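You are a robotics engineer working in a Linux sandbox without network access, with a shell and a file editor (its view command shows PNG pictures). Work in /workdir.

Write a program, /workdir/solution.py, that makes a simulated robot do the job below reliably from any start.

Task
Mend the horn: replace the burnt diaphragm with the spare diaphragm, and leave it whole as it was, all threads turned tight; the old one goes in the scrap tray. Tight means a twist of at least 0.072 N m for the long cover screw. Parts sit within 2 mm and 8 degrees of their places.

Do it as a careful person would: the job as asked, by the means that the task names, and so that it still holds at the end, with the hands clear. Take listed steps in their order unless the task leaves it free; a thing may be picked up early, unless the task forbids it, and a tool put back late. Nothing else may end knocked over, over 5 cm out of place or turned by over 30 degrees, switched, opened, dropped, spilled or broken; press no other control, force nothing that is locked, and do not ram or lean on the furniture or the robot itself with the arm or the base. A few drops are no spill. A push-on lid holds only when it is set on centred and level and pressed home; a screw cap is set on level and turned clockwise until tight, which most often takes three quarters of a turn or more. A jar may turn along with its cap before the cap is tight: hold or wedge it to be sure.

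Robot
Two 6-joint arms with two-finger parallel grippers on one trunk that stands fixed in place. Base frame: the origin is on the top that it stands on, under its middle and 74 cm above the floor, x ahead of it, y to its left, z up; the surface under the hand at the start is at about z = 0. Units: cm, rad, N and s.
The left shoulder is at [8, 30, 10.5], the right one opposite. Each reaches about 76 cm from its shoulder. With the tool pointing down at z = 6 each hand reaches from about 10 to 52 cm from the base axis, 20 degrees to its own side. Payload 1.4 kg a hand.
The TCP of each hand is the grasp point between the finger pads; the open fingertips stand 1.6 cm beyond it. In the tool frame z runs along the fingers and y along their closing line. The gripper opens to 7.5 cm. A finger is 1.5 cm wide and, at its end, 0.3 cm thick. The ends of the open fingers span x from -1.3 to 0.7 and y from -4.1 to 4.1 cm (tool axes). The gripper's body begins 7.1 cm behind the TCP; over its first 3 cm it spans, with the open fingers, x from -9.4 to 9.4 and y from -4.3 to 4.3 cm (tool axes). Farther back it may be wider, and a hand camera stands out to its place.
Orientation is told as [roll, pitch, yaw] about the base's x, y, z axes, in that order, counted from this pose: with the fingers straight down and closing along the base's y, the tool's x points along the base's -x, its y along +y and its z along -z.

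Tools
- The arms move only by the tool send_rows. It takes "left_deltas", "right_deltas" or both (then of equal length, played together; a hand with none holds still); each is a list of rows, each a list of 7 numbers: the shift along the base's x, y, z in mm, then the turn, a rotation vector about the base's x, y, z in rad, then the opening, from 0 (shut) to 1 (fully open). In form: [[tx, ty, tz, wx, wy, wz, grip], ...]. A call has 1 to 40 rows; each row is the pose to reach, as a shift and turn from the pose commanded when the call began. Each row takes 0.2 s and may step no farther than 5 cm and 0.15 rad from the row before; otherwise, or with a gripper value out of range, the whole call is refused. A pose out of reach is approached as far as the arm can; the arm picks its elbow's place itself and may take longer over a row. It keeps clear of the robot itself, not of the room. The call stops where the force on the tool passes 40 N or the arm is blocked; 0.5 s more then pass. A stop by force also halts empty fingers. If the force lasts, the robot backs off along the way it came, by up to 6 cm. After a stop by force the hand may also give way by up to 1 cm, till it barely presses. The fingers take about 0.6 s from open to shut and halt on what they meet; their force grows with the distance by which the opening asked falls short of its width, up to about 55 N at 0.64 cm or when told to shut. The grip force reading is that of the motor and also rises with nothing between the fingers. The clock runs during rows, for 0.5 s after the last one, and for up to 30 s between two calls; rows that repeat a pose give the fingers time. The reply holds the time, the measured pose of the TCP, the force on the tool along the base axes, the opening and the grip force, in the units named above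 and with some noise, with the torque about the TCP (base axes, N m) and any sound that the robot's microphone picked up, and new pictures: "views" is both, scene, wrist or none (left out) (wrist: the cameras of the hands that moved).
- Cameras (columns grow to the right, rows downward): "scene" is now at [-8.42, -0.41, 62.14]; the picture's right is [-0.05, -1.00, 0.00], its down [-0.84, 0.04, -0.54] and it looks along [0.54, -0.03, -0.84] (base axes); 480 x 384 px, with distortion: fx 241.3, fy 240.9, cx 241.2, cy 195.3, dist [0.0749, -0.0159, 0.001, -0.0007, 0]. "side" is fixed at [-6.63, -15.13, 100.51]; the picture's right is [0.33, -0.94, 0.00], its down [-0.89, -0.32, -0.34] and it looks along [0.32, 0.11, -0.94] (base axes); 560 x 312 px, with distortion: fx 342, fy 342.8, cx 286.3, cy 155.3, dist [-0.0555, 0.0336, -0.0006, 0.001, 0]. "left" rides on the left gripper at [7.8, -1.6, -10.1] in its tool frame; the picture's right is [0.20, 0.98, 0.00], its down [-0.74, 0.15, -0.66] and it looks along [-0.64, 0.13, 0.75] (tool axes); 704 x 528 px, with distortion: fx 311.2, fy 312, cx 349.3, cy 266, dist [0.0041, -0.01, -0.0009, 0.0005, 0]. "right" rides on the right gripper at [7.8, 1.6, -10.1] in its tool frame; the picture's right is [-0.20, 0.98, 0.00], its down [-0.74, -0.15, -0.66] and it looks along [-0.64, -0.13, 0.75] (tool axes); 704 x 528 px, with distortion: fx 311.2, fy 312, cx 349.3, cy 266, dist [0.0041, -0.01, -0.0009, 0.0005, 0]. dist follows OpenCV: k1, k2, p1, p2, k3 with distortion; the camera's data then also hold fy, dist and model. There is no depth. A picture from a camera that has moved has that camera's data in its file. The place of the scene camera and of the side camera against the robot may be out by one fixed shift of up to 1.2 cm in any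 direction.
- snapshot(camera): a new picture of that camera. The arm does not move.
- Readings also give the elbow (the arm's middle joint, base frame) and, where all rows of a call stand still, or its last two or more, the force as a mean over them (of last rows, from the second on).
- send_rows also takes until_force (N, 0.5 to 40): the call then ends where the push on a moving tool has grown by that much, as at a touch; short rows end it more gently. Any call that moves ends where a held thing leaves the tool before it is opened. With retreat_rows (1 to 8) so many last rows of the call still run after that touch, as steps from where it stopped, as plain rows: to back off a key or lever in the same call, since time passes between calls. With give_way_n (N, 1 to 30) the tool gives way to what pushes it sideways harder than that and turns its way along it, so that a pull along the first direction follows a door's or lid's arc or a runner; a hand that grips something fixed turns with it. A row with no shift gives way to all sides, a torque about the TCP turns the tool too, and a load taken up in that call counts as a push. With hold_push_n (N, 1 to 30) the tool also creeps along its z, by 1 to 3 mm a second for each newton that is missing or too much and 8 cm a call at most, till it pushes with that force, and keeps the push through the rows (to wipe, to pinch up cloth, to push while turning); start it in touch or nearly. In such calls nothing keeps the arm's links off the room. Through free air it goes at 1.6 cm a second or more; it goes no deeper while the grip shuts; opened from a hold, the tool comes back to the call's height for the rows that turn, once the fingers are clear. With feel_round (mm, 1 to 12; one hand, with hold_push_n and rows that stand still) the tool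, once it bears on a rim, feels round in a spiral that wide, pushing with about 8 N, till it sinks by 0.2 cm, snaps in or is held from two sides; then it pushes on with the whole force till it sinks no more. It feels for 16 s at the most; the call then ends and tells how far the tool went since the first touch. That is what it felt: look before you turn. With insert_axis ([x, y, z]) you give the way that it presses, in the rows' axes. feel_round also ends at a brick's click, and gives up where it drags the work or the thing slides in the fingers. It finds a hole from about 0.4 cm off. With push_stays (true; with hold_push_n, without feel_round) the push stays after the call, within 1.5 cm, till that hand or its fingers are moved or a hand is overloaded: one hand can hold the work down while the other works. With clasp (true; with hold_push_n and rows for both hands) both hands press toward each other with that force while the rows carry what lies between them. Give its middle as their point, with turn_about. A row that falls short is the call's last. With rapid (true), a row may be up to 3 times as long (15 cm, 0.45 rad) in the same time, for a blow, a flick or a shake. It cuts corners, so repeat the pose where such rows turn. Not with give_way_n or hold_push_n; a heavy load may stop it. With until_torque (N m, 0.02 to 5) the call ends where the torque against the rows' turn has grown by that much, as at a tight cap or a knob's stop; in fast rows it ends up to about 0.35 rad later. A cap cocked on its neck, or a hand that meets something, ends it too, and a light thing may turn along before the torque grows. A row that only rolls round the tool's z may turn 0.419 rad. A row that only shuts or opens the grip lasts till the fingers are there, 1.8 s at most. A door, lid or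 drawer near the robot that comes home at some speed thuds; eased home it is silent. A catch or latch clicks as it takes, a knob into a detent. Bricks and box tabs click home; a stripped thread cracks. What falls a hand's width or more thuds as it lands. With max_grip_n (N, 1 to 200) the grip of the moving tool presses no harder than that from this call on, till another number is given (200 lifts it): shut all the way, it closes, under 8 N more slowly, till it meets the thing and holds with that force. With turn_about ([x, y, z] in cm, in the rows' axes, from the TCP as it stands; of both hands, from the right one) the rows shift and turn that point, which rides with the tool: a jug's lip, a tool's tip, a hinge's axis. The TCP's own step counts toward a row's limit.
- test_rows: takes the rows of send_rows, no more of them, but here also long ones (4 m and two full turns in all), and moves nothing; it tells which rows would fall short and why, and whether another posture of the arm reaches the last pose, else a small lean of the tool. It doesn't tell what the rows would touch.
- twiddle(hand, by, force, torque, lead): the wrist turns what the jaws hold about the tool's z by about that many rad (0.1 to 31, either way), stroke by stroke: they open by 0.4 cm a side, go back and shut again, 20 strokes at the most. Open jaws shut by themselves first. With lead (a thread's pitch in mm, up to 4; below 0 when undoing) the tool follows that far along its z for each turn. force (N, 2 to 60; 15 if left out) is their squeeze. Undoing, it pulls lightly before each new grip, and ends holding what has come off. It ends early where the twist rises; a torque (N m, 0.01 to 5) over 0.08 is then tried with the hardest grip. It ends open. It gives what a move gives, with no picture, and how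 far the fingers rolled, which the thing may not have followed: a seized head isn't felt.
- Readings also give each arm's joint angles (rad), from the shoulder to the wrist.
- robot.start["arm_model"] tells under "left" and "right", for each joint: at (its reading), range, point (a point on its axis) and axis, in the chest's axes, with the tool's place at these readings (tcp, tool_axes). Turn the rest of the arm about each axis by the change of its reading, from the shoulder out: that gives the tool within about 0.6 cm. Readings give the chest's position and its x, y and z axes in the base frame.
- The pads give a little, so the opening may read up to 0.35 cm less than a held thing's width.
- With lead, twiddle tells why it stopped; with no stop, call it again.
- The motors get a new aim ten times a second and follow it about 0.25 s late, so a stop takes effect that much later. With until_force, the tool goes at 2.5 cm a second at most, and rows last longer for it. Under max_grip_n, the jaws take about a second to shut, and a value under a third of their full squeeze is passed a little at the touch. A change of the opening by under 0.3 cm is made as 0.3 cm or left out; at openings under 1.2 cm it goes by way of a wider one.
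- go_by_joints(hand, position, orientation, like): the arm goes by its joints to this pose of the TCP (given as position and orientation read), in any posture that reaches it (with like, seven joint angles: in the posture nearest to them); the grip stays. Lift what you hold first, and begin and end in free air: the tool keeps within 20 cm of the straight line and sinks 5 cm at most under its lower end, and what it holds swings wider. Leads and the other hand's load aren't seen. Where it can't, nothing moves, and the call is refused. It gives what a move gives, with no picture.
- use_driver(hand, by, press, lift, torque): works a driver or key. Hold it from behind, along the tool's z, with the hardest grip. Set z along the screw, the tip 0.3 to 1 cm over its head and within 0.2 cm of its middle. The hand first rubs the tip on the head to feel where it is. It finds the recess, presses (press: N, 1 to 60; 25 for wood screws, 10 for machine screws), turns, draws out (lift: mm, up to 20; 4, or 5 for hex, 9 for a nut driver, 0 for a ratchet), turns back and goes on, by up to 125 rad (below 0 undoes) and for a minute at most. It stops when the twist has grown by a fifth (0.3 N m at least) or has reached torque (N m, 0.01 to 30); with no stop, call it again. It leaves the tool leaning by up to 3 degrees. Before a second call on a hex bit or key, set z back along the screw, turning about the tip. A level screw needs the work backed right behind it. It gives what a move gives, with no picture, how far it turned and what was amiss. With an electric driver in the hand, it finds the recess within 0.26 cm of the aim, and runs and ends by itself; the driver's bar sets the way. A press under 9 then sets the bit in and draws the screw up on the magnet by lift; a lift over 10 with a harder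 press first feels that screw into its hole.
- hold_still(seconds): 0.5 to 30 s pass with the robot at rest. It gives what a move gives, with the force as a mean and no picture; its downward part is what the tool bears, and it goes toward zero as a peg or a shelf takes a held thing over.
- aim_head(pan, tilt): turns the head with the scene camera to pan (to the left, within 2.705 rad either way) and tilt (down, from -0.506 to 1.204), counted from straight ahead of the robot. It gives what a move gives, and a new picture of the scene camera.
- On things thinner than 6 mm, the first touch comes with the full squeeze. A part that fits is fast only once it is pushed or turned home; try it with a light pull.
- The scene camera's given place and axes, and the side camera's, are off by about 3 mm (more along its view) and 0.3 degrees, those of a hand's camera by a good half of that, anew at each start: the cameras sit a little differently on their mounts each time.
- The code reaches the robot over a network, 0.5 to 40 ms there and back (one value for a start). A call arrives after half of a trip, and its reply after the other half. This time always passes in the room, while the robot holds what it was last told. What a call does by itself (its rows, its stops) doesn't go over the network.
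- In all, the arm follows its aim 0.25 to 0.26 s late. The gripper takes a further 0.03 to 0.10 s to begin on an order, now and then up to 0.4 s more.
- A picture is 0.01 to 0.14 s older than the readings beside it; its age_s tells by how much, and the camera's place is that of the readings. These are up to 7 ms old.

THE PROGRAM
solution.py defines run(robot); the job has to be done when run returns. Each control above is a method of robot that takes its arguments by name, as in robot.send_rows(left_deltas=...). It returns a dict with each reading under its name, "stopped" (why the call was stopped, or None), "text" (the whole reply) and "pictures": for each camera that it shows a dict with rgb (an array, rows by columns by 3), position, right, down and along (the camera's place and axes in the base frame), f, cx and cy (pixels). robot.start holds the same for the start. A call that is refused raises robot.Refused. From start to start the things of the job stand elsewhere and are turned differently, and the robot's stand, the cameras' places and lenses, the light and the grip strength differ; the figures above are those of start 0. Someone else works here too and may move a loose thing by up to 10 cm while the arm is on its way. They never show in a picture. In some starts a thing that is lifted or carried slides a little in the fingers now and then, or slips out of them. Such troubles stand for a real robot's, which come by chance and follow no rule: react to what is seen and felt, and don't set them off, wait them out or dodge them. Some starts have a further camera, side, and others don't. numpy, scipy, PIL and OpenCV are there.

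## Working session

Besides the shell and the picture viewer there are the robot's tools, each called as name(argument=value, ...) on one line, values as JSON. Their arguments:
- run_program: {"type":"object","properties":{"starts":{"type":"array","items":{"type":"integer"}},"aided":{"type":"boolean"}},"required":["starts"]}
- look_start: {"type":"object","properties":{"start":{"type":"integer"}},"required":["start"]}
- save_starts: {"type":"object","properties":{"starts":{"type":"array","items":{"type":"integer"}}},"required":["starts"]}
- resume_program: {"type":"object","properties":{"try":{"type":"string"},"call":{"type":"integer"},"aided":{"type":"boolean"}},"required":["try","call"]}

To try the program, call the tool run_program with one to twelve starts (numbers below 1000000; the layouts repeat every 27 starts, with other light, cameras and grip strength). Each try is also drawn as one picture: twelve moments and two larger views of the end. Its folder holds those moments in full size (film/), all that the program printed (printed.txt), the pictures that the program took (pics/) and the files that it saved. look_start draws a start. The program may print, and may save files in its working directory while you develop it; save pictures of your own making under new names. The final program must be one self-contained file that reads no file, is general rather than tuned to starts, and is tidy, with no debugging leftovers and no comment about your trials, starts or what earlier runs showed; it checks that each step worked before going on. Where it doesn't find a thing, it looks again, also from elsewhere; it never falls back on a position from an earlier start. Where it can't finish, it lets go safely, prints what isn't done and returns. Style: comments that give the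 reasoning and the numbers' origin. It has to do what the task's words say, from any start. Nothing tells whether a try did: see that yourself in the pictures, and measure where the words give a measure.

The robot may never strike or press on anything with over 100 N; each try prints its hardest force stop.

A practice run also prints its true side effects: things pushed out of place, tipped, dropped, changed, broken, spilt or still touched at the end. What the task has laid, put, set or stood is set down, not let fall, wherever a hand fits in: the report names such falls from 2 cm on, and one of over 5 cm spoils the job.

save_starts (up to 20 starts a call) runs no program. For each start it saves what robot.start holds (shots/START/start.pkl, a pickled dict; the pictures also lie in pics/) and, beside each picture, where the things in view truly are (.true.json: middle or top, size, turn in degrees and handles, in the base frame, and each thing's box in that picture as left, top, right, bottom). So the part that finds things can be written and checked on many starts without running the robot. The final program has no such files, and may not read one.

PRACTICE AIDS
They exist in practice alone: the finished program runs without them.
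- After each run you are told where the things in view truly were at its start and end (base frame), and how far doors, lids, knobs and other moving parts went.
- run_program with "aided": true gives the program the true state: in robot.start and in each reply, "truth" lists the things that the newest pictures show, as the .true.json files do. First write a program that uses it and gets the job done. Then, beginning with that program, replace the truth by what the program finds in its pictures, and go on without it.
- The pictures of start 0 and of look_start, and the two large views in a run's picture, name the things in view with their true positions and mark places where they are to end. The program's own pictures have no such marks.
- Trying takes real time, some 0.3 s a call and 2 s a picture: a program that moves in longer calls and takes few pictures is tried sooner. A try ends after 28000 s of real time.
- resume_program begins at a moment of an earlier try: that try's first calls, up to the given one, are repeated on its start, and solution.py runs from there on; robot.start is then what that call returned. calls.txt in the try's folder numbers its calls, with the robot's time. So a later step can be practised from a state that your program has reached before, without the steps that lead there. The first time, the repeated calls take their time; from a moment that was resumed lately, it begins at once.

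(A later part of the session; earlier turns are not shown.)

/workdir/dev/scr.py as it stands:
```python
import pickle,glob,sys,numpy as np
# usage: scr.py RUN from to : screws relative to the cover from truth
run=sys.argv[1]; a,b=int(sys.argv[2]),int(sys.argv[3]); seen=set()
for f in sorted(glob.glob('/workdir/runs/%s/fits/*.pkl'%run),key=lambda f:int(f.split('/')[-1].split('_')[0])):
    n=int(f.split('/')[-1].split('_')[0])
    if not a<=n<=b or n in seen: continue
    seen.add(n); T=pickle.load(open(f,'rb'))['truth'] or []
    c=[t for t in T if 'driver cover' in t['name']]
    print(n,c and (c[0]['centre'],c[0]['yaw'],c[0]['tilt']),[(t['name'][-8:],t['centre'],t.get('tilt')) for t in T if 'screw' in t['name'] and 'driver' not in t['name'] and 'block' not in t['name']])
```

```bash
cd /workdir; python dev/scr.py 085_start300 340 470 | cut -c1-260; sed -n 345,420p runs/085_start300/log.txt | cut -c1-150
```

```text
346 ([35.5, 0.7, 5.0], -77.0, 4) [('er screw', [39.0, 1.5, 4.3], 4), ('er screw', [32.2, 3.5, 3.9], 4), ('er screw', [33.9, -3.4, 4.3], 4)]
348 ([32.9, -15.1, 14.8], -90.0, 1) [('er screw', [36.5, -15.1, 13.9], 1), ('er screw', [30.3, -11.5, 14.0], 1), ('er screw', [30.3, -18.6, 13.9], 1)]
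350 ([33.2, -14.8, 12.1], -90.0, 1) [('er screw', [36.8, -14.7, 11.3], 1), ('er screw', [30.7, -11.2, 11.3], 1), ('er screw', [30.6, -18.3, 11.2], 1)]
352 ([33.2, -14.8, 11.1], -90.0, 1) [('er screw', [36.8, -14.8, 10.3], 1), ('er screw', [30.7, -11.3, 10.3], 1), ('er screw', [30.7, -18.4, 10.2], 1)]
357 ([33.2, -15.1, 10.8], -90.0, 0) [('er screw', [36.8, -15.0, 10.0], 0), ('er screw', [30.7, -11.5, 10.0], 0), ('er screw', [30.7, -18.6, 10.0], 0)]
364 ([33.2, -15.0, 9.8], -90.0, 0) [('er screw', [36.8, -14.9, 9.4], 0), ('er screw', [30.7, -18.5, 9.4], 0)]
368 ([33.2, -15.0, 9.8], -90.0, 0) [('er screw', [36.8, -14.9, 9.4], 0), ('er screw', [30.7, -18.5, 9.4], 0)]
372 ([33.2, -15.0, 9.8], -90.0, 0) [('er screw', [36.8, -14.9, 9.4], 0), ('er screw', [30.7, -18.5, 9.4], 0)]
378 ([33.2, -15.0, 9.8], -90.0, 0) []
385 ([33.2, -15.0, 9.8], -90.0, 0) []
390 ([33.2, -15.0, 9.8], -90.0, 0) [('er screw', [36.8, -14.9, 9.4], 0), ('er screw', [30.7, -18.5, 9.4], 0)]
393 ([33.2, -15.0, 9.8], -90.0, 0) [('er screw', [36.8, -14.9, 9.4], 0), ('er screw', [30.7, -18.5, 9.4], 0)]
395 ([33.2, -15.0, 9.8], -90.0, 0) [('er screw', [36.8, -14.9, 9.4], 0), ('er screw', [30.7, -18.5, 9.4], 0)]
398 ([33.2, -15.0, 9.8], -90.0, 0) [('er screw', [36.8, -14.9, 9.4], 0), ('er screw', [17.9, -13.5, 0.3], 85), ('er screw', [30.7, -18.5, 9.4], 0)]
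400 ([33.2, -15.0, 9.8], -90.0, 0) [('er screw', [36.8, -14.9, 9.4], 0), ('er screw', [17.9, -13.5, 0.3], 85), ('er screw', [30.7, -18.5, 9.4], 0)]
405 ([33.2, -15.0, 9.8], -90.0, 0) [('er screw', [36.8, -14.9, 9.4], 0), ('er screw', [17.9, -13.5, 0.3], 85)]
413 ([33.2, -15.0, 9.8], -90.0, 0) [('er screw', [36.8, -15.0, 9.4], 0), ('er screw', [17.9, -13.5, 0.3], 85)]
418 ([33.2, -15.0, 9.8], -90.0, 0) [('er screw', [36.8, -15.0, 9.4], 0), ('er screw', [17.9, -13.5, 0.3], 85)]
420 ([33.2, -15.0, 9.8], -90.0, 0) [('er screw', [36.8, -15.0, 9.4], 0), ('er screw', [17.9, -13.5, 0.3], 85)]
422 ([33.2, -15.0, 9.8], -90.0, 0) [('er screw', [36.8, -15.0, 9.4], 0), ('er screw', [17.9, -13.5, 0.3], 85)]
425 ([33.2, -15.0, 9.8], -90.0, 0) [('er screw', [36.8, -15.0, 9.4], 0), ('er screw', [30.6, -18.5, 9.0], 0)]
428 ([33.2, -15.0, 9.8], -90.0, 0) [('er screw', [36.8, -15.0, 9.4], 0), ('er screw', [30.6, -18.5, 9.0], 0)]
433 ([33.2, -15.0, 9.8], -90.0, 0) [('er screw', [36.8, -15.0, 9.4], 0), ('er screw', [30.6, -18.5, 9.0], 0)]
441 ([33.2, -15.0, 9.8], -90.0, 0) [('er screw', [36.8, -15.0, 9.0], 0), ('er screw', [30.6, -18.5, 9.0], 0)]
446 ([33.2, -15.0, 9.8], -90.0, 0) [('er screw', [36.8, -15.0, 9.0], 0), ('er screw', [30.6, -18.5, 9.0], 0)]
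448 ([33.2, -15.0, 9.8], -90.0, 0) [('er screw', [36.8, -15.0, 9.0], 0), ('er screw', [30.6, -18.5, 9.0], 0)]
450 ([33.2, -15.0, 9.8], -90.0, 0) [('er screw', [36.8, -15.0, 9.0], 0), ('er screw', [30.6, -18.5, 9.0], 0)]
453 ([33.2, -15.0, 9.8], -90.0, 0) [('er screw', [36.8, -15.0, 9.0], 0), ('er screw', [17.9, -13.5, 0.3], 85)]
459 ([33.2, -15.0, 9.8], -90.0, 0) [('er screw', [36.8, -15.0, 9.0], 0), ('er screw', [17.9, -13.5, 0.3], 85)]
464 ([33.2, -15.0, 9.8], -90.0, 0) [('er screw', [36.8, -15.0, 9.0], 0), ('er screw', [17.9, -13.5, 0.3], 85)]
469 ([33.2, -15.0, 9.8], -90.0, 0) [('er screw', [36.8, -15.0, 9.0], 0), ('er screw', [17.9, -13.5, 0.3], 85)]
 > seat(cover) #346 t573
  > line_up(cover) #346 t573
   .  348 l cover 0.90/155 step [ 0.   0.2  0.   0.1 -0.1  0.1] sd [0.9 1.4 1.2 1.5 1.  0.6] ERR [-1.2 -8.8  0.6] mm yaw -2 tilt 1
   .  348 l horn 1.00/54 step [ 1.3 -0.6  0.7 -0.2 -0.1  0.1] sd [1.7 2.  2.4 0.4 0.3 0.2] ERR [-2.8 -8.8 -0.3] mm yaw -2 tilt 0
   .  350 l cover 0.91/141 step [-0.   0.1 -0.   0.   0.  -0. ] sd [0.9 1.4 1.2 1.5 1.  0.6] ERR [-2.2 -8.1  0.1] mm yaw -2 tilt 1
   .  350 l horn 0.94/90 step [-0.  -0.1  0.4 -0.1 -0.  -0. ] sd [0.7 0.8 0.8 0.2 0.2 0.2] ERR [-2.8 -8.8 -0.3] mm yaw -2 tilt 0
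   .  352 l cover 0.89/124 step [-0.  0. -0.  0.  0. -0.] sd [0.9 1.4 1.2 1.5 1.  0.6] ERR [-2.9 -9.1 -0.2] mm yaw -2 tilt 1
   .  352 l horn 0.94/102 step [-0.7 -0.1  0.1 -0.1  0.  -0.1] sd [0.6 0.6 0.5 0.2 0.1 0.2] ERR [-2.8 -8.8 -0.3] mm yaw -2 tilt 0
   = left.settle([ 32.17 -15.17  13.26], (0.10,0.10,0.20), 0.01, [1.96 0.   4.01]) True at [ 32.15 -15.18  13.16] w 3.89 F [3.8, -4.5, -0.1] calls 4
   .  357 l horn 0.92/98 step [-0.  -0.2  0.5 -0.1 -0.  -0. ] sd [0.5 0.5 0.4 0.1 0.1 0.2] ERR [-2.8 -8.8 -0.3] mm yaw -2 tilt 0
   .  357 l cover 0.90/126 step [-0.  0. -0. -0. -0.  0.] sd [0.3 0.3 0.3 0.2 0.2 0.2] ERR [-2.3 -8.3  0.2] mm yaw -2 tilt 0
  < line_up True
  = left.dip(-0.41, [1.96 0.   4.01]) -0.12 at [ 32.17 -15.22  12.68] w 3.89 F [-2.6, 4.2, -2.4] calls 3
  = left.grip(5.40) None at [ 32.19 -15.19  12.73] w 5.41 F [1.8, -1.3, 1.1] calls 1
  = left.dip(3) 0.02 at [ 32.08 -15.03  15.74] w 5.41 F [1.4, -2.0, 0.0] calls 2
  .  364 l horn 0.84/42 step [-0.6  0.4  0.  -0.  -0.1 -0. ] sd [0.4 0.5 0.8 0.2 0.1 0.1] ERR [-1.8 -9.9 -0.3] mm yaw -2 tilt 0
  .  364 l cover 0.88/153 step [-0.2  0.3  0.4  0.1  0.2 -0.4] sd [1.5 1.5 1.6 1.7 1.7 1.7] ERR [-2.  -8.5  0.5] mm yaw -2 tilt 0
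  = left.grip(7.50) None at [ 32.16 -15.13  15.74] w 7.49 F [0.7, 0.3, 0.0] calls 1
  = sits(cover) True [-0.2  0.3  0.4  0.1  0.2 -0.1]
 < seat True
< install True
=== STEP 10 set the driver to drive in call 365 t 606.2 real 817
.  368 r driver 0.99/103 step [ 1.1  0.2 -0.   0.1 -0.3 -0. ] sd [2.6 0.6 1.1 0.2 0.9 0.3] ERR [-1.1 -8.6  0.3] mm tilt [0.2 0.5]
= drives_in() False 
= left.grip(7.50) None at [19.98 -1.4  25.31] w 7.49 F [0.5, -1.1, -0.5] calls 1
.  372 l driver 0.98/82 step [ 1.1 -0.3  0.2 -0.2  0.5  0.3] sd [4.1 2.6 4.3 0.6 0.5 0.7] ERR [-1.7 -9.1 -0.4] mm tilt [0.5 0.8]
= left.grip(0) None at [19.68 -1.5  25.23] w 0.00 F [-0.2, -0.5, -0.4] calls 4
.  378 l driver 0.98/78 step [ 0.9 -0.1  1.9 -0.  -0.3 -0. ] sd [0.6 1.8 4.  0.6 0.2 0.5] ERR [-1.5 -8.7  0.1] mm tilt [0.4 0.6]
= left.settle([23.59 -8.51 25.58], (0.15,0.15,0.15), 0.04, [0.  0.  1.9]) True at [23.59 -8.38 25.52] w 0.00 F [-1.8, 1.7, -1.6] calls 1
   ## 383 heard: click
.  385 r driver 0.97/101 step [ 0.9  0.   0.1  0.1 -0.4  0. ] sd [2.6 0.6 1.1 0.2 0.9 0.3] ERR [-0.9 -7.3  0.4] mm tilt [0.4 0.4]
= drives_in() True 
= left.grip(7.50) None at [19.96 -1.33 25.91] w 7.49 F [0.6, 0.0, -0.6] calls 1
=== STEP 11 tighten the cover screws call 388 t 652.6 real 865
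> inspect(horn, left) #388 t653
 .  390 l horn 0.98/186 step [-2.6  0.5 -1.7  0.2  0.1 -0.2] sd [2.1 2.5 3.4 0.4 0.3 0.2] ERR [-1.7 -9.9 -0.3] mm yaw -2 tilt 0
> drive(2, True) #391 t659
 > aim_driver(2, 11.45, [0. 0.]) #391 t659
  .  393 r driver 0.99/103 step [-0.2 -0.   0.   0.   0.1 -0. ] sd [2.7 0.6 1.1 0.2 0.9 0.3] ERR [-2.5 -8.2 -0.2] mm tilt [0.6 0.2]
  .  395 l horn 0.99/214 step [-0.6 -1.4  2.1 -0.4 -0.1 -0. ] sd [1.5 1.4 1.5 0.3 0.2 0.3] ERR [-1.7 -9.9 -0.3] mm yaw -2 tilt 0
  .  395 l driver 0.91/70 step [-0.1 -0.3  0.1 -0.1  0.2  0.1] sd [1.8 2.1 1.5 0.4 0.5 0.5] ERR [-2.4 -8.7 -0.2] mm tilt [0.7 0.3]
  .  398 l horn 1.00/206 step [ 1.   1.1 -2.7  0.2 -0.1  0.1] sd [2.5 1.7 1.8 0.3 0.4 0.4] ERR [-1.7 -9.9 -0.3] mm yaw -2 tilt 0
  .  398 l driver 0.96/84 step [-0.2  0.9  0.1 -0.1 -0.   0.2] sd [0.9 1.5 0.8 0.3 0.3 0.4] ERR [-3.3 -9.6 -0.4] mm tilt [0.6 0.6]
  = right.settle([ 30.95 -19.08  27.16], (0.05,0.05,0.25), 0.03, [13.04 -0.07  8.69]) True at [ 31.02 -18.91  27.08] w 4.16 F [-0.5, -0.3, -1.3] calls
  .  400 l horn 1.00/206 step [ 0.  -0.1 -0.1 -0.1 -0.   0. ] sd [0.3 0.4 0.3 0.2 0.2 0.2] ERR [-1.7 -9.9 -0.3] mm yaw -2 tilt 0
  .  400 l driver 0.96/82 step [ 0.1 -0.   0.2 -0.1 -0.1  0. ] sd [0.4 0.6 0.4 0.2 0.2 0.4] ERR [-2.7 -9.3 -0.5] mm tilt [0.8 0.5]
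 < aim_driver True
 > sink_tip(2) #400 t674
  = right.dip(-1.05, [13.03 -0.07  8.69]) 0.21 at [ 31.45 -18.7   26.43] w 4.16 F [-3.1, -2.0, 3.5] calls 3
  p (2, 4, 4) tip [-0.03 -0.05 10.82] F [1.0, 0.9, 3.8] [0.0, 0.09, 0.0]
  .  405 l horn 1.00/205 step [ 0.  -0.1 -0.1 -0.  -0.   0. ] sd [0.3 0.4 0.3 0.2 0.1 0.2] ERR [ -1.7 -10.   -0.3] mm yaw -2 tilt 0
  .  405 l driver 0.90/86 step [ 0.2 -0.3 -0.  -0.  -0.  -0. ] sd [0.8 0.9 0.9 0.2 0.3 0.4] ERR [-2.7 -9.1 -0.2] mm tilt [0.7 0.3]
 = on_screw(2, 0.25, 10.85, 11.35) True [-0.01 -0.05 10.83]
 > run_driver(2, True) #405 t679
  p (7, 7) tip [ 0.02 -0.04 10.81] F [1.7, 0.3, 3.1] [0.04, -0.06, 0.0]
  p (10, 10) tip [-0.01 -0.06 10.77] F [-0.1, 0.0, 6.9] [0.04, 0.01, -0.02]
  p (13, 13) tip [-0.05 -0.1  10.64] F [1.4, 2.0, 8.0] [0.1, -0.08, -0.03]
  p (17, 17) tip [-0.17 -0.16 10.23] F [1.9, 2.3, 9.8] [0.14, -0.16, 0.0]
  p (21, 21) tip [-0.11 -0.12 10.11] F [3.0, 1.9, 14.0] [0.15, -0.27, -0.01]
   ## 411 heard: click
  p (21, 21) tip [-0.14 -0.15 10.  ] F [2.0, 2.0, 11.5] [0.22, -0.37, 0.05]
  p (17, 13, 10, 7, 5, 5) tip [-0.02 -0.09 10.35] F [0.5, 0.3, -1.0] [0.11, -0.1, -0.01]
   .  413 l horn 1.00/205 step [-0.2 -0.1 -0.  -0.  -0.  -0.1] sd [0.2 0.3 0.3 0.2 0.1 0.1] ERR [ -1.7 -10.   -0.3] mm yaw -2 tilt 0
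   .  413 l driver 0.91/86 step [-0.3  0.3 -0.1  0.1  0.1  0. ] sd [1.7 1.8 2.  0.3 0.4 0.5] ERR [-2.2 -9.4 -0. ] mm tilt [0.6 0.3]
  = on_screw(2, 0.45, 10.90, 11.50) False [-0.05 -0.09 10.34]
 < run_driver True
 p (3, 0, 0) tip [-0.06 -0.06 10.35] F [0.9, 0.2, -4.3] [0.08, -0.05, -0.07]
 = right.dip(1.95, [13.04 -0.07  8.69]) -0.04 at [ 30.26 -19.15  28.07] w 4.16 F [0.4, 0.5, -2.0] calls 3
 .  418 l horn 1.00/205 step [-0.1 -0.1 -0.  -0.  -0.  -0.1] sd [0.2 0.3 0.3 0.1 0.1 0.1] ERR [ -1.7 -10.   -0.3] mm yaw -2 tilt 0
> drive(0, True) #418 t693
 > aim_driver(0, 11.45, [0. 0.]) #418 t693
  .  420 r driver 0.98/102 step [ 0.3 -0.   0.2  0.  -0.1  0.1] sd [2.6 0.6 1.1 0.2 0.9 0.3] ERR [  0.  -11.5  -0.6] mm tilt [0.1 0.4]
  .  422 l horn 0.99/206 step [ 0.5  0.4 -0.3 -0.1  0.   0. ] sd [0.6 0.5 0.3 0.1 0.1 0.2] ERR [-1.7 -9.9 -0.3] mm yaw -2 tilt 0
  .  422 l driver 0.92/73 step [-0.  -0.1  0.2 -0.  -0.   0. ] sd [1.6 1.6 1.6 0.3 0.5 0.4] ERR [  0.1 -11.5  -0.4] mm tilt [0.1 0.4]
  .  425 l horn 0.99/198 step [-0.8 -0.9  2.1 -0.2 -0.1 -0.2] sd [2.2 1.9 2.1 0.3 0.3 0.4] ERR [-1.7 -9.9 -0.3] mm yaw -2 tilt 0
  .  425 l driver 0.97/57 step [ 0.7  1.  -0.6  0.2 -0.1  0.1] sd [0.8 1.3 0.8 0.3 0.3 0.4] ERR [-0.8 -9.4 -0.6] mm tilt [ 0.1 -0.1]
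```

```bash
cd /workdir; python dev/scr.py 085_start309 340 640 | cut -c1-260
```

```text
340 ([35.1, 21.8, 2.0], -54.0, 0) [('er screw', [38.1, 23.9, 1.7], 0), ('er screw', [31.1, 23.2, 1.7], 0), ('er screw', [35.2, 17.4, 1.7], 0)]
347 ([35.8, 21.5, 5.1], -55.0, 6) [('er screw', [31.8, 23.0, 3.8], 6), ('er screw', [35.9, 17.2, 4.4], 6)]
349 ([32.9, 4.7, 14.7], -91.0, 1) [('er screw', [30.5, 8.4, 13.9], 1), ('er screw', [30.3, 1.3, 13.8], 1)]
351 ([33.2, 5.2, 12.5], -90.0, 0) [('er screw', [30.7, 8.8, 11.7], 0), ('er screw', [30.7, 1.7, 11.7], 0)]
353 ([33.2, 5.1, 11.4], -90.0, 0) [('er screw', [30.7, 8.7, 10.6], 0), ('er screw', [30.7, 1.6, 10.6], 0)]
356 ([33.3, 5.1, 10.9], -90.0, 0) [('er screw', [30.8, 8.6, 10.1], 0), ('er screw', [30.8, 1.6, 10.1], 0)]
363 ([33.2, 5.1, 10.2], -90.0, 4) [('er screw', [36.9, 5.1, 9.4], 0), ('er screw', [30.7, 8.6, 9.4], 0), ('er screw', [30.5, 2.2, 9.7], 2)]
366 ([33.2, 5.1, 10.2], -90.0, 4) [('er screw', [36.9, 5.1, 9.4], 0), ('er screw', [30.7, 8.6, 9.4], 0), ('er screw', [30.5, 2.2, 9.7], 2)]
367 ([33.2, 5.1, 10.2], -90.0, 4) [('er screw', [36.9, 5.1, 9.4], 0), ('er screw', [30.7, 8.6, 9.4], 0), ('er screw', [30.5, 2.2, 9.7], 2)]
371 ([33.2, 5.1, 10.2], -90.0, 4) [('er screw', [36.9, 5.1, 9.4], 0), ('er screw', [30.7, 8.6, 9.4], 0), ('er screw', [30.5, 2.2, 9.7], 2)]
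373 ([33.2, 5.1, 10.2], -90.0, 4) [('er screw', [36.9, 5.1, 9.4], 0), ('er screw', [30.7, 8.6, 9.4], 0), ('er screw', [30.5, 2.2, 9.7], 2)]
375 ([33.2, 5.1, 10.2], -90.0, 4) [('er screw', [36.9, 5.1, 9.4], 0), ('er screw', [30.7, 8.6, 9.4], 0), ('er screw', [30.5, 2.2, 9.7], 2)]
380 ([33.3, 5.1, 12.4], -89.0, 8) [('er screw', [30.8, 8.4, 11.0], 8), ('er screw', [30.7, 2.2, 12.0], 6)]
384 ([33.0, 5.3, 15.5], -90.0, 13) [('er screw', [30.6, 8.5, 13.8], 13), ('er screw', [30.5, 2.3, 15.1], 11)]
386 ([33.2, 4.9, 14.7], -90.0, 0) [('er screw', [30.7, 8.3, 13.9], 0), ('er screw', [30.5, 2.0, 14.0], 4)]
388 ([33.1, 5.3, 12.7], -89.0, 0) [('er screw', [30.6, 8.7, 11.9], 0), ('er screw', [30.5, 2.4, 12.0], 4)]
390 ([33.1, 5.3, 11.5], -90.0, 0) [('er screw', [30.6, 8.7, 10.8], 0), ('er screw', [30.4, 2.4, 10.9], 4)]
394 ([33.2, 5.1, 11.0], -90.0, 0) [('er screw', [30.7, 8.5, 10.2], 0), ('er screw', [30.6, 2.2, 10.4], 4)]
402 ([33.2, 5.3, 10.1], -92.0, 5) [('er screw', [36.8, 5.1, 9.4], 0), ('er screw', [30.8, 8.9, 9.5], 0), ('er screw', [30.4, 2.5, 9.8], 3)]
405 ([33.2, 5.3, 10.1], -92.0, 5) [('er screw', [36.8, 5.1, 9.4], 0), ('er screw', [30.8, 8.9, 9.5], 0), ('er screw', [30.4, 2.5, 9.8], 3)]
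406 ([33.2, 5.3, 10.1], -92.0, 5) [('er screw', [36.8, 5.1, 9.4], 0), ('er screw', [30.8, 8.9, 9.5], 0), ('er screw', [30.4, 2.5, 9.8], 3)]
409 ([33.2, 5.3, 10.1], -92.0, 5) [('er screw', [36.8, 5.1, 9.4], 0), ('er screw', [30.8, 8.9, 9.5], 0), ('er screw', [30.4, 2.5, 9.8], 3)]
411 ([33.2, 5.3, 10.1], -92.0, 5) [('er screw', [36.8, 5.1, 9.4], 0), ('er screw', [30.8, 8.9, 9.5], 0), ('er screw', [30.4, 2.5, 9.8], 3)]
413 ([33.2, 5.3, 10.1], -92.0, 5) [('er screw', [36.8, 5.1, 9.4], 0), ('er screw', [30.8, 8.9, 9.5], 0), ('er screw', [30.4, 2.5, 9.8], 3)]
420 ([33.1, 5.4, 11.7], -92.0, 5) [('er screw', [30.7, 8.8, 10.6], 5), ('er screw', [30.4, 2.5, 11.4], 2)]
424 ([32.9, 5.5, 14.8], -92.0, 9) [('er screw', [30.6, 8.9, 13.4], 9), ('er screw', [30.2, 2.7, 14.6], 8)]
426 ([33.2, 5.0, 14.6], -90.0, 0) [('er screw', [30.6, 8.4, 13.8], 0), ('er screw', [30.5, 2.1, 14.1], 4)]
428 ([33.0, 5.3, 12.5], -90.0, 0) [('er screw', [30.4, 8.7, 11.7], 0), ('er screw', [30.3, 2.4, 12.1], 4)]
430 ([33.1, 5.2, 11.4], -90.0, 0) [('er screw', [30.5, 8.6, 10.6], 0), ('er screw', [30.4, 2.3, 11.0], 4)]
433 ([33.1, 5.2, 10.8], -89.0, 0) [('er screw', [30.5, 8.6, 10.1], 0), ('er screw', [30.5, 2.3, 10.4], 5)]
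440 ([33.3, 5.2, 10.0], -88.0, 3) [('er screw', [36.9, 5.4, 9.4], 8), ('er screw', [30.6, 8.6, 9.4], 0), ('er screw', [30.8, 2.2, 9.8], 2)]
443 ([33.3, 5.2, 10.0], -88.0, 3) [('er screw', [36.9, 5.4, 9.4], 8), ('er screw', [30.6, 8.6, 9.4], 0), ('er screw', [30.8, 2.2, 9.8], 2)]
444 ([33.3, 5.2, 10.0], -88.0, 3) [('er screw', [36.9, 5.4, 9.4], 8), ('er screw', [30.6, 8.6, 9.4], 0), ('er screw', [30.8, 2.2, 9.8], 2)]
448 ([33.3, 5.2, 10.0], -88.0, 3) [('er screw', [36.9, 5.4, 9.4], 8), ('er screw', [30.6, 8.6, 9.4], 0), ('er screw', [30.8, 2.2, 9.8], 2)]
450 ([33.3, 5.2, 10.0], -88.0, 3) [('er screw', [36.9, 5.4, 9.4], 8), ('er screw', [30.6, 8.6, 9.4], 0), ('er screw', [30.8, 2.2, 9.8], 2)]
452 ([33.3, 5.2, 10.0], -88.0, 3) [('er screw', [36.9, 5.4, 9.4], 8), ('er screw', [30.6, 8.6, 9.4], 0), ('er screw', [30.8, 2.2, 9.8], 2)]
458 ([33.3, 5.3, 11.8], -87.0, 7) [('er screw', [30.7, 8.5, 10.5], 7), ('er screw', [30.8, 2.3, 11.7], 6)]
462 ([33.1, 5.5, 15.0], -88.0, 12) [('er screw', [30.6, 8.6, 13.3], 12), ('er screw', [30.6, 2.4, 14.9], 11)]
464 ([33.2, 5.0, 14.8], -89.0, 0) [('er screw', [30.7, 8.5, 14.0], 0), ('er screw', [30.6, 2.1, 14.5], 4)]
466 ([33.1, 5.2, 12.6], -90.0, 0) [('er screw', [30.6, 8.6, 11.8], 0), ('er screw', [30.4, 2.3, 12.3], 4)]
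468 ([33.1, 5.2, 11.4], -90.0, 0) [('er screw', [30.6, 8.6, 10.6], 0), ('er screw', [30.4, 2.3, 11.1], 4)]
470 ([33.1, 5.2, 10.8], -90.0, 0) [('er screw', [30.6, 8.6, 10.0], 0), ('er screw', [30.4, 2.3, 10.6], 4)]
477 ([33.0, 5.0, 9.9], -92.0, 2) [('er screw', [36.6, 4.9, 9.5], 3), ('er screw', [30.6, 8.6, 9.4], 0), ('er screw', [30.2, 2.2, 9.6], 5)]
480 ([33.0, 5.0, 9.9], -92.0, 2) [('er screw', [36.6, 4.9, 9.5], 3), ('er screw', [30.6, 8.6, 9.4], 0), ('er screw', [30.2, 2.2, 9.6], 5)]
481 ([33.0, 5.0, 9.9], -92.0, 2) [('er screw', [36.6, 4.9, 9.5], 3), ('er screw', [30.6, 8.6, 9.4], 0), ('er screw', [30.2, 2.2, 9.6], 5)]
485 ([33.0, 5.0, 9.9], -92.0, 2) [('er screw', [36.6, 4.9, 9.5], 3), ('er screw', [30.6, 8.6, 9.4], 0), ('er screw', [30.2, 2.2, 9.6], 5)]
487 ([33.0, 5.0, 9.9], -92.0, 2) [('er screw', [36.6, 4.9, 9.5], 3), ('er screw', [30.6, 8.6, 9.4], 0), ('er screw', [30.2, 2.2, 9.6], 5)]
489 ([33.0, 5.0, 9.9], -92.0, 2) [('er screw', [36.6, 4.9, 9.5], 3), ('er screw', [30.6, 8.6, 9.4], 0), ('er screw', [30.2, 2.2, 9.6], 5)]
504 ([32.8, 4.9, 10.1], -94.0, 3) [('er screw', [36.5, 4.7, 9.5], 0), ('er screw', [30.6, 8.6, 9.4], 0), ('er screw', [30.0, 2.2, 9.7], 7)]
506 ([32.8, 4.9, 10.1], -94.0, 3) [('er screw', [36.5, 4.7, 9.5], 0), ('er screw', [30.6, 8.6, 9.4], 0), ('er screw', [30.0, 2.2, 9.7], 7)]
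510 ([32.8, 4.9, 10.1], -94.0, 3) [('er screw', [36.5, 4.7, 9.5], 0), ('er screw', [30.6, 8.6, 9.4], 0), ('er screw', [30.0, 2.2, 9.7], 7)]
512 ([32.8, 4.9, 10.1], -94.0, 3) [('er screw', [36.5, 4.7, 9.5], 0), ('er screw', [30.6, 8.6, 9.4], 0), ('er screw', [30.0, 2.2, 9.7], 7)]
516 ([32.8, 4.9, 10.1], -94.0, 3) [('er screw', [36.5, 4.7, 9.5], 0), ('er screw', [30.6, 8.6, 9.4], 0), ('er screw', [30.0, 2.2, 9.7], 7)]
518 ([32.8, 4.9, 10.1], -94.0, 3) [('er screw', [36.5, 4.7, 9.5], 0)]
520 ([32.8, 4.9, 10.1], -94.0, 3) [('er screw', [36.5, 4.7, 9.5], 0), ('er screw', [30.0, 2.2, 9.7], 7)]
524 ([32.8, 4.9, 10.1], -94.0, 3) [('er screw', [36.5, 4.7, 9.5], 0), ('er screw', [30.6, 8.6, 9.4], 0), ('er screw', [30.0, 2.2, 9.7], 7)]
526 ([32.8, 4.9, 10.1], -94.0, 3) [('er screw', [36.5, 4.7, 9.5], 0), ('er screw', [30.6, 8.6, 9.4], 0), ('er screw', [30.0, 2.2, 9.7], 7)]
528 ([32.8, 4.9, 10.1], -94.0, 3) []
530 ([32.8, 4.9, 10.1], -94.0, 3) [('er screw', [36.5, 4.7, 9.5], 0), ('er screw', [30.6, 8.6, 9.4], 0), ('er screw', [30.0, 2.2, 9.7], 7)]
531 ([32.8, 4.9, 10.1], -94.0, 3) [('er screw', [36.5, 4.7, 9.5], 0), ('er screw', [30.6, 8.6, 9.4], 0), ('er screw', [30.0, 2.2, 9.7], 7)]
532 ([32.8, 4.9, 10.1], -94.0, 3) [('er screw', [36.5, 4.7, 9.5], 0), ('er screw', [30.6, 8.6, 9.4], 0), ('er screw', [30.0, 2.2, 9.7], 7)]
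533 ([32.8, 4.9, 10.1], -94.0, 3) [('er screw', [36.5, 4.7, 9.5], 0), ('er screw', [30.6, 8.6, 9.4], 0), ('er screw', [30.0, 2.2, 9.7], 7)]
537 ([32.8, 4.9, 10.1], -94.0, 3) [('er screw', [36.5, 4.7, 9.5], 0), ('er screw', [30.6, 8.6, 9.4], 0), ('er screw', [30.0, 2.2, 9.7], 7)]
539 ([32.8, 4.9, 10.1], -94.0, 3) [('er screw', [36.5, 4.7, 9.5], 0), ('er screw', [30.6, 8.6, 9.4], 0), ('er screw', [30.0, 2.2, 9.7], 7)]
541 ([32.8, 4.9, 10.1], -94.0, 3) [('er screw', [36.5, 4.7, 9.5], 0), ('er screw', [30.6, 8.6, 9.4], 0), ('er screw', [30.0, 2.2, 9.7], 7)]
548 ([32.8, 5.0, 11.5], -94.0, 8) [('er screw', [30.7, 8.5, 10.2], 8), ('er screw', [30.0, 2.2, 11.2], 10)]
552 ([32.6, 5.2, 14.4], -94.0, 12) [('er screw', [30.6, 8.7, 12.8], 12), ('er screw', [29.8, 2.4, 14.1], 13)]
554 ([33.1, 5.1, 14.7], -90.0, 0) [('er screw', [30.7, 8.6, 13.9], 0), ('er screw', [30.5, 2.2, 14.6], 5)]
556 ([33.0, 5.3, 12.5], -89.0, 0) [('er screw', [30.5, 8.8, 11.7], 0), ('er screw', [30.3, 2.4, 12.4], 5)]
558 ([32.9, 5.3, 11.3], -89.0, 1) [('er screw', [30.5, 8.8, 10.6], 1), ('er screw', [30.3, 2.4, 11.2], 4)]
561 ([33.0, 5.2, 10.9], -89.0, 0) [('er screw', [30.6, 8.7, 10.1], 0), ('er screw', [30.4, 2.3, 10.8], 4)]
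568 ([33.1, 5.1, 9.8], -90.0, 0) [('er screw', [36.8, 5.2, 9.4], 0), ('er screw', [30.6, 8.6, 9.4], 0), ('er screw', [30.4, 2.2, 9.8], 3)]
572 ([33.1, 5.1, 9.8], -90.0, 0) [('er screw', [36.8, 5.2, 9.4], 0), ('er screw', [30.6, 8.6, 9.4], 0), ('er screw', [30.4, 2.2, 9.8], 3)]
576 ([33.1, 5.1, 9.8], -90.0, 0) []
581 ([33.1, 5.1, 9.8], -90.0, 0) []
590 ([33.1, 5.1, 9.8], -90.0, 0) []
595 ([33.1, 5.1, 9.8], -90.0, 0) [('er screw', [36.8, 5.2, 9.4], 0), ('er screw', [30.6, 8.6, 9.4], 0), ('er screw', [30.4, 2.2, 9.8], 3)]
598 ([33.1, 5.1, 9.8], -90.0, 0) [('er screw', [36.8, 5.2, 9.4], 0), ('er screw', [30.6, 8.6, 9.4], 0), ('er screw', [30.4, 2.2, 9.8], 3)]
600 ([33.1, 5.1, 9.8], -90.0, 0) [('er screw', [30.6, 8.6, 9.4], 0), ('er screw', [30.4, 2.2, 9.8], 3)]
603 ([33.1, 5.1, 9.8], -90.0, 0) [('er screw', [36.8, 5.2, 9.4], 0), ('er screw', [30.6, 8.6, 9.4], 0), ('er screw', [30.4, 2.2, 9.8], 3)]
607 ([33.1, 5.1, 9.8], -90.0, 0) [('er screw', [36.8, 5.2, 9.4], 0), ('er screw', [30.6, 8.6, 9.4], 0), ('er screw', [30.4, 2.2, 9.8], 3)]
612 ([33.1, 5.1, 9.8], -90.0, 0) [('er screw', [36.8, 5.2, 9.4], 0), ('er screw', [30.6, 8.6, 9.4], 0), ('er screw', [30.4, 2.2, 9.8], 3)]
617 ([33.1, 5.1, 9.8], -90.0, 0) [('er screw', [36.8, 5.2, 9.4], 0), ('er screw', [30.6, 8.6, 9.4], 0), ('er screw', [30.4, 2.2, 9.8], 3)]
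619 ([33.1, 5.1, 9.8], -90.0, 0) [('er screw', [36.8, 5.2, 9.4], 0), ('er screw', [30.6, 8.6, 9.4], 0), ('er screw', [30.4, 2.2, 9.8], 3)]
620 ([33.1, 5.1, 9.8], -90.0, 0) [('er screw', [36.8, 5.2, 9.4], 0), ('er screw', [30.6, 8.6, 9.4], 0), ('er screw', [30.4, 2.2, 9.8], 3)]
623 ([33.1, 5.1, 9.8], -90.0, 0) [('er screw', [30.6, 8.6, 9.4], 0), ('er screw', [30.4, 2.2, 9.8], 3)]
634 ([33.1, 5.1, 9.8], -90.0, 0) [('er screw', [30.6, 8.6, 9.4], 0), ('er screw', [30.4, 2.2, 9.8], 3)]
```

```bash
cd /workdir; for r in runs/085_*; do echo -n "$r: "; awk '/> seat\(cover/{f=1} f&&/< line_up/{g=1;next} g{print substr($0,1,110); n++; if(n==2){exit}}' $r/log.txt | tr '\n' ' ' | sed 's/\[[ 0-9.-]*\]) /) /; s/calls//g'; echo; done; cat dev/exp_seat.py
```

```text
runs/085_start201:   = left.dip(-0.41, ) -0.12 at [31.94  4.68 12.8 ] w 3.94 F [-1.6, 0.6, -0.5]  1   = left.grip(5.40) None at [31.94  4.68 12.85] w 5.42 F [0.1, -0.6, 0.9]  1 
runs/085_start206:   = left.dip(-0.34, ) 0.12 at [ 33.27 -13.85  13.  ] w 3.91 F [0.6, 0.5, -0.3]  3   = left.grip(5.40) None at [ 33.29 -13.88  13.15] w 5.40 F [1.6, -3.1, 0.9]  1 
runs/085_start300:   = left.dip(-0.41, ) -0.12 at [ 32.17 -15.22  12.68] w 3.89 F [-2.6, 4.2, -2.4]  3   = left.grip(5.40) None at [ 32.19 -15.19  12.73] w 5.41 F [1.8, -1.3, 1.1]  1 
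runs/085_start301:   = left.dip(-0.24, ) 0.07 at [ 26.18 -14.14  12.94] w 3.92 F [-0.8, 2.1, -1.1]  3   = left.grip(5.40) None at [ 26.21 -14.2   13.07] w 5.44 F [-0.8, 2.0, -0.9]  1 
runs/085_start302:   = left.dip(-0.27, ) -0.02 at [38.18 -9.07 12.8 ] w 3.92 F [-1.7, 2.4, -2.1]  3   = left.grip(5.40) None at [38.22 -9.09 12.93] w 5.42 F [-0.1, 0.4, -1.1]  1 
runs/085_start303:   = left.dip(-0.47, ) -0.07 at [38.3  -9.85 12.75] w 3.91 F [-3.3, 6.4, -4.7]  3   = left.grip(5.40) None at [38.34 -9.87 12.66] w 5.43 F [-0.6, 1.0, -0.2]  1 
runs/085_start304:   = left.dip(-0.49, ) -0.21 at [ 37.24 -10.44  12.44] w 3.90 F [-2.1, 3.0, -1.7]  3   = left.grip(5.40) None at [ 37.29 -10.49  12.56] w 5.40 F [1.2, -1.9, 0.0]  1 
runs/085_start305:   = left.dip(-0.58, ) -0.24 at [32.2  -9.5  12.54] w 3.89 F [-2.1, 2.9, -3.7]  2   = left.grip(5.40) None at [32.24 -9.57 12.72] w 5.39 F [0.9, -0.8, 2.0]  1 
runs/085_start306:   = left.dip(-0.55, ) -0.03 at [27.48 -8.76 12.93] w 3.89 F [-1.1, 2.2, -1.5]  2   = left.grip(5.40) None at [27.51 -8.73 13.04] w 5.39 F [-1.6, 1.7, -1.5]  1 
runs/085_start307:   = left.dip(-0.64, ) 0.09 at [ 31.53 -14.38  12.95] w 3.90 F [-1.1, -0.1, -0.4]  3   = left.grip(5.40) None at [ 31.54 -14.38  13.13] w 5.40 F [1.6, -0.7, 0.7]  1 
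runs/085_start308:   = left.dip(-0.53, ) -0.05 at [32.1   5.11 12.79] w 3.92 F [-1.7, 2.1, -1.6]  1   = left.grip(5.40) None at [32.12  5.08 12.86] w 5.40 F [-1.3, 1.8, -0.6]  1 
runs/085_start309:   = left.dip(-0.49, ) -0.09 at [31.89  4.68 12.83] w 3.88 F [-2.6, 0.6, -1.1]  2   = left.grip(5.40) None at [31.99  4.59 12.96] w 5.40 F [-1.6, 0.0, 0.4]  1 
import harness
from harness import *
def truth(job):
    T=job.robot.last.get('truth') or []
    H=[t for t in T if t['name']=='speaker horn']; C=[t for t in T if 'driver cover' in t['name']]
    if not H: return dict(cover=None,screws={},lost=0)
    y=np.radians(H[0]['yaw']+90); R=rot(-y*UP); hc=np.array([*H[0]['centre'][:2],0]); out={}; lost=0
    for t in T:
        if t['name']=='long cover screw':
            p=R@(t['centre']-hc)
            if p[2]<7: lost+=1; continue
            k=int(np.argmin([np.linalg.norm(p[:2]-b) for b in BOLTS]))
            out[k]=[round(float(np.linalg.norm(p[:2]-BOLTS[k])),2),round(p[2],1),t['tilt'],t['yaw']]
    c=C and [*(R@(C[0]['centre']-hc)-[.44,0,9.8]).round(2).tolist(),C[0]['tilt'],C[0]['yaw']-H[0]['yaw']]
    return dict(cover=c,screws=out,lost=lost)
def est(job): return (gap(job.seat_of(job.cover),job.cover.pose)*[10,10,10,57,57,57]).round(1).tolist()
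def creep(job,to):
    a,c=job.left,job.cover
    for _ in range(6):
        h=c.pose[2,3]-PLATE
        if h<to+.1: break
        a.dip(-min(.25,max(.08,h-to-.1)),c.local[:3,3])
def low(job,R):
    creep(job,.58); job.see(job.left,job.horn,job.cover); R['low']=est(job),truth(job); return False
def held(job,R):
    job.left.dip(PLATE-job.cover.pose[2,3]-.05,job.cover.local[:3,3]); job.see(job.left,job.horn,job.cover); R['low']=est(job),truth(job); return True
def light(job,R):
    job.left.grip(0,max_grip_n=5); return held(job,R)
def lightlow(job,R):
    job.left.grip(0,max_grip_n=5); return low(job,R)
def drop(job,R): return False
def free(job,ks):
    job.inspect(job.horn,job.left); job.travel(job.left,job.watchpoints(0)[0])
    for k in (2,0,1):
        if k not in ks: continue
        offset=np.zeros(2)
        for _ in range(4):
            if not job.aim_driver(k,LOOSE+.35,offset):
                job.park_driver(); job.inspect(job.horn,job.left); continue
            job.sink_tip(k); ok=job.on_screw(k,.25,LOOSE-.25,LOOSE+.25); offset=np.clip(.6*(offset-job.tip_from(k)[:2]),-.2,.2)
            if ok: job.press(7,7,10,10,13,13,13,13,10,7,5)
            job.draw_tip(k)
            if ok: break
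    job.park_driver()
def run(robot,variants,minutes,state=None):
    t0=time.time(); V=[globals()[v] for v in variants]; count=[int(abs(robot.start['left_position'][0])*100)]; res=[]
    def seat(job,part):
        if part is not job.cover: return seat0(job,part)
        arm,size=job.left,PARTS['cover']
        for _ in range(3):
            if job.line_up(part): break
            arm.dip(size.seat+5-part.pose[2,3]); job.inspect(job.horn,arm)
        else: raise GiveUp('line up')
        v=V[count[0]%len(V)]; count[0]+=1; R=dict(v=v.__name__,n=job.robot.n,hover=(est(job),truth(job)))
        gently=v(job,R)
        part.put(upright(size.seat*UP,yaw_of(inv(job.horn.pose)@part.pose)),np.repeat([.15,.03],3),job.horn)
        arm.let_go(size.opening,gently); arm.dip(3); seen=job.see(arm,job.horn,part); R['end']=est(job),truth(job); arm.grip(7.5)
        R['call']=job.robot.n; save(job,'t%d.pkl'%job.robot.n); res.append(R)
        with open('trials.jsonl','a') as f: f.write(json.dumps(R)+'\n')
        return True
    seat0=Job.seat; Job.seat=seat; ccf=Job.cover_comes_free; Job.cover_comes_free=lambda job: pull(job) if res else ccf(job)
    with open('log.txt','w',buffering=1) as f, contextlib.redirect_stdout(f):
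        job=load(robot,state) if state else main_(robot,last=8)
        try:
            job.persist(job.cover,job.install)
            while time.time()-t0<60*minutes and not os.path.exists('/workdir/dev/STOP'):
                job.persist(job.cover,job.install)
        except Exception as e: print('FAILED',repr(e),traceback.format_exc())
    print(len(res),[l[:100] for l in open('log.txt') if l.startswith('FAILED')])

def pull(job):
    a=job.left; c=job.cover; P=a.pose
    def note(tag):
        job.picture(job.left); L=job.robot.last; h=true_of(L,'horn'); cv=true_of(L,'cover')
        print('PULL %.1f hand %.2f Fz %s horn %s t%d y%d cover %s t%d %s'%(tag,c.pose[2,3]-PLATE,L['left_ft_force'][2],h['centre'],h['tilt'],h['yaw'],cv['centre'],cv['tilt'],[(float(s[1]),s[2],int(s[3])) for s in truth(job)['screws'].values()]))
    for F in np.arange(0,14,1.5):
        a.forces['pull']=(c.local[:3,3],F*UP); aim=a.solve(shift(z=.5)@P)
        a.send([aim+a.trim+a.strain(aim)]*3)
        if VERBOSE: note(F)
        if c.pose[2,3]-PLATE>1.5: break
    del a.forces['pull']; a.send([a.rest()]*2); note(F)
    job.horn.loosen([.5,.5,0,0,0,.05]); job.check_load(a,job.horn)
    return True
VERBOSE=False
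```

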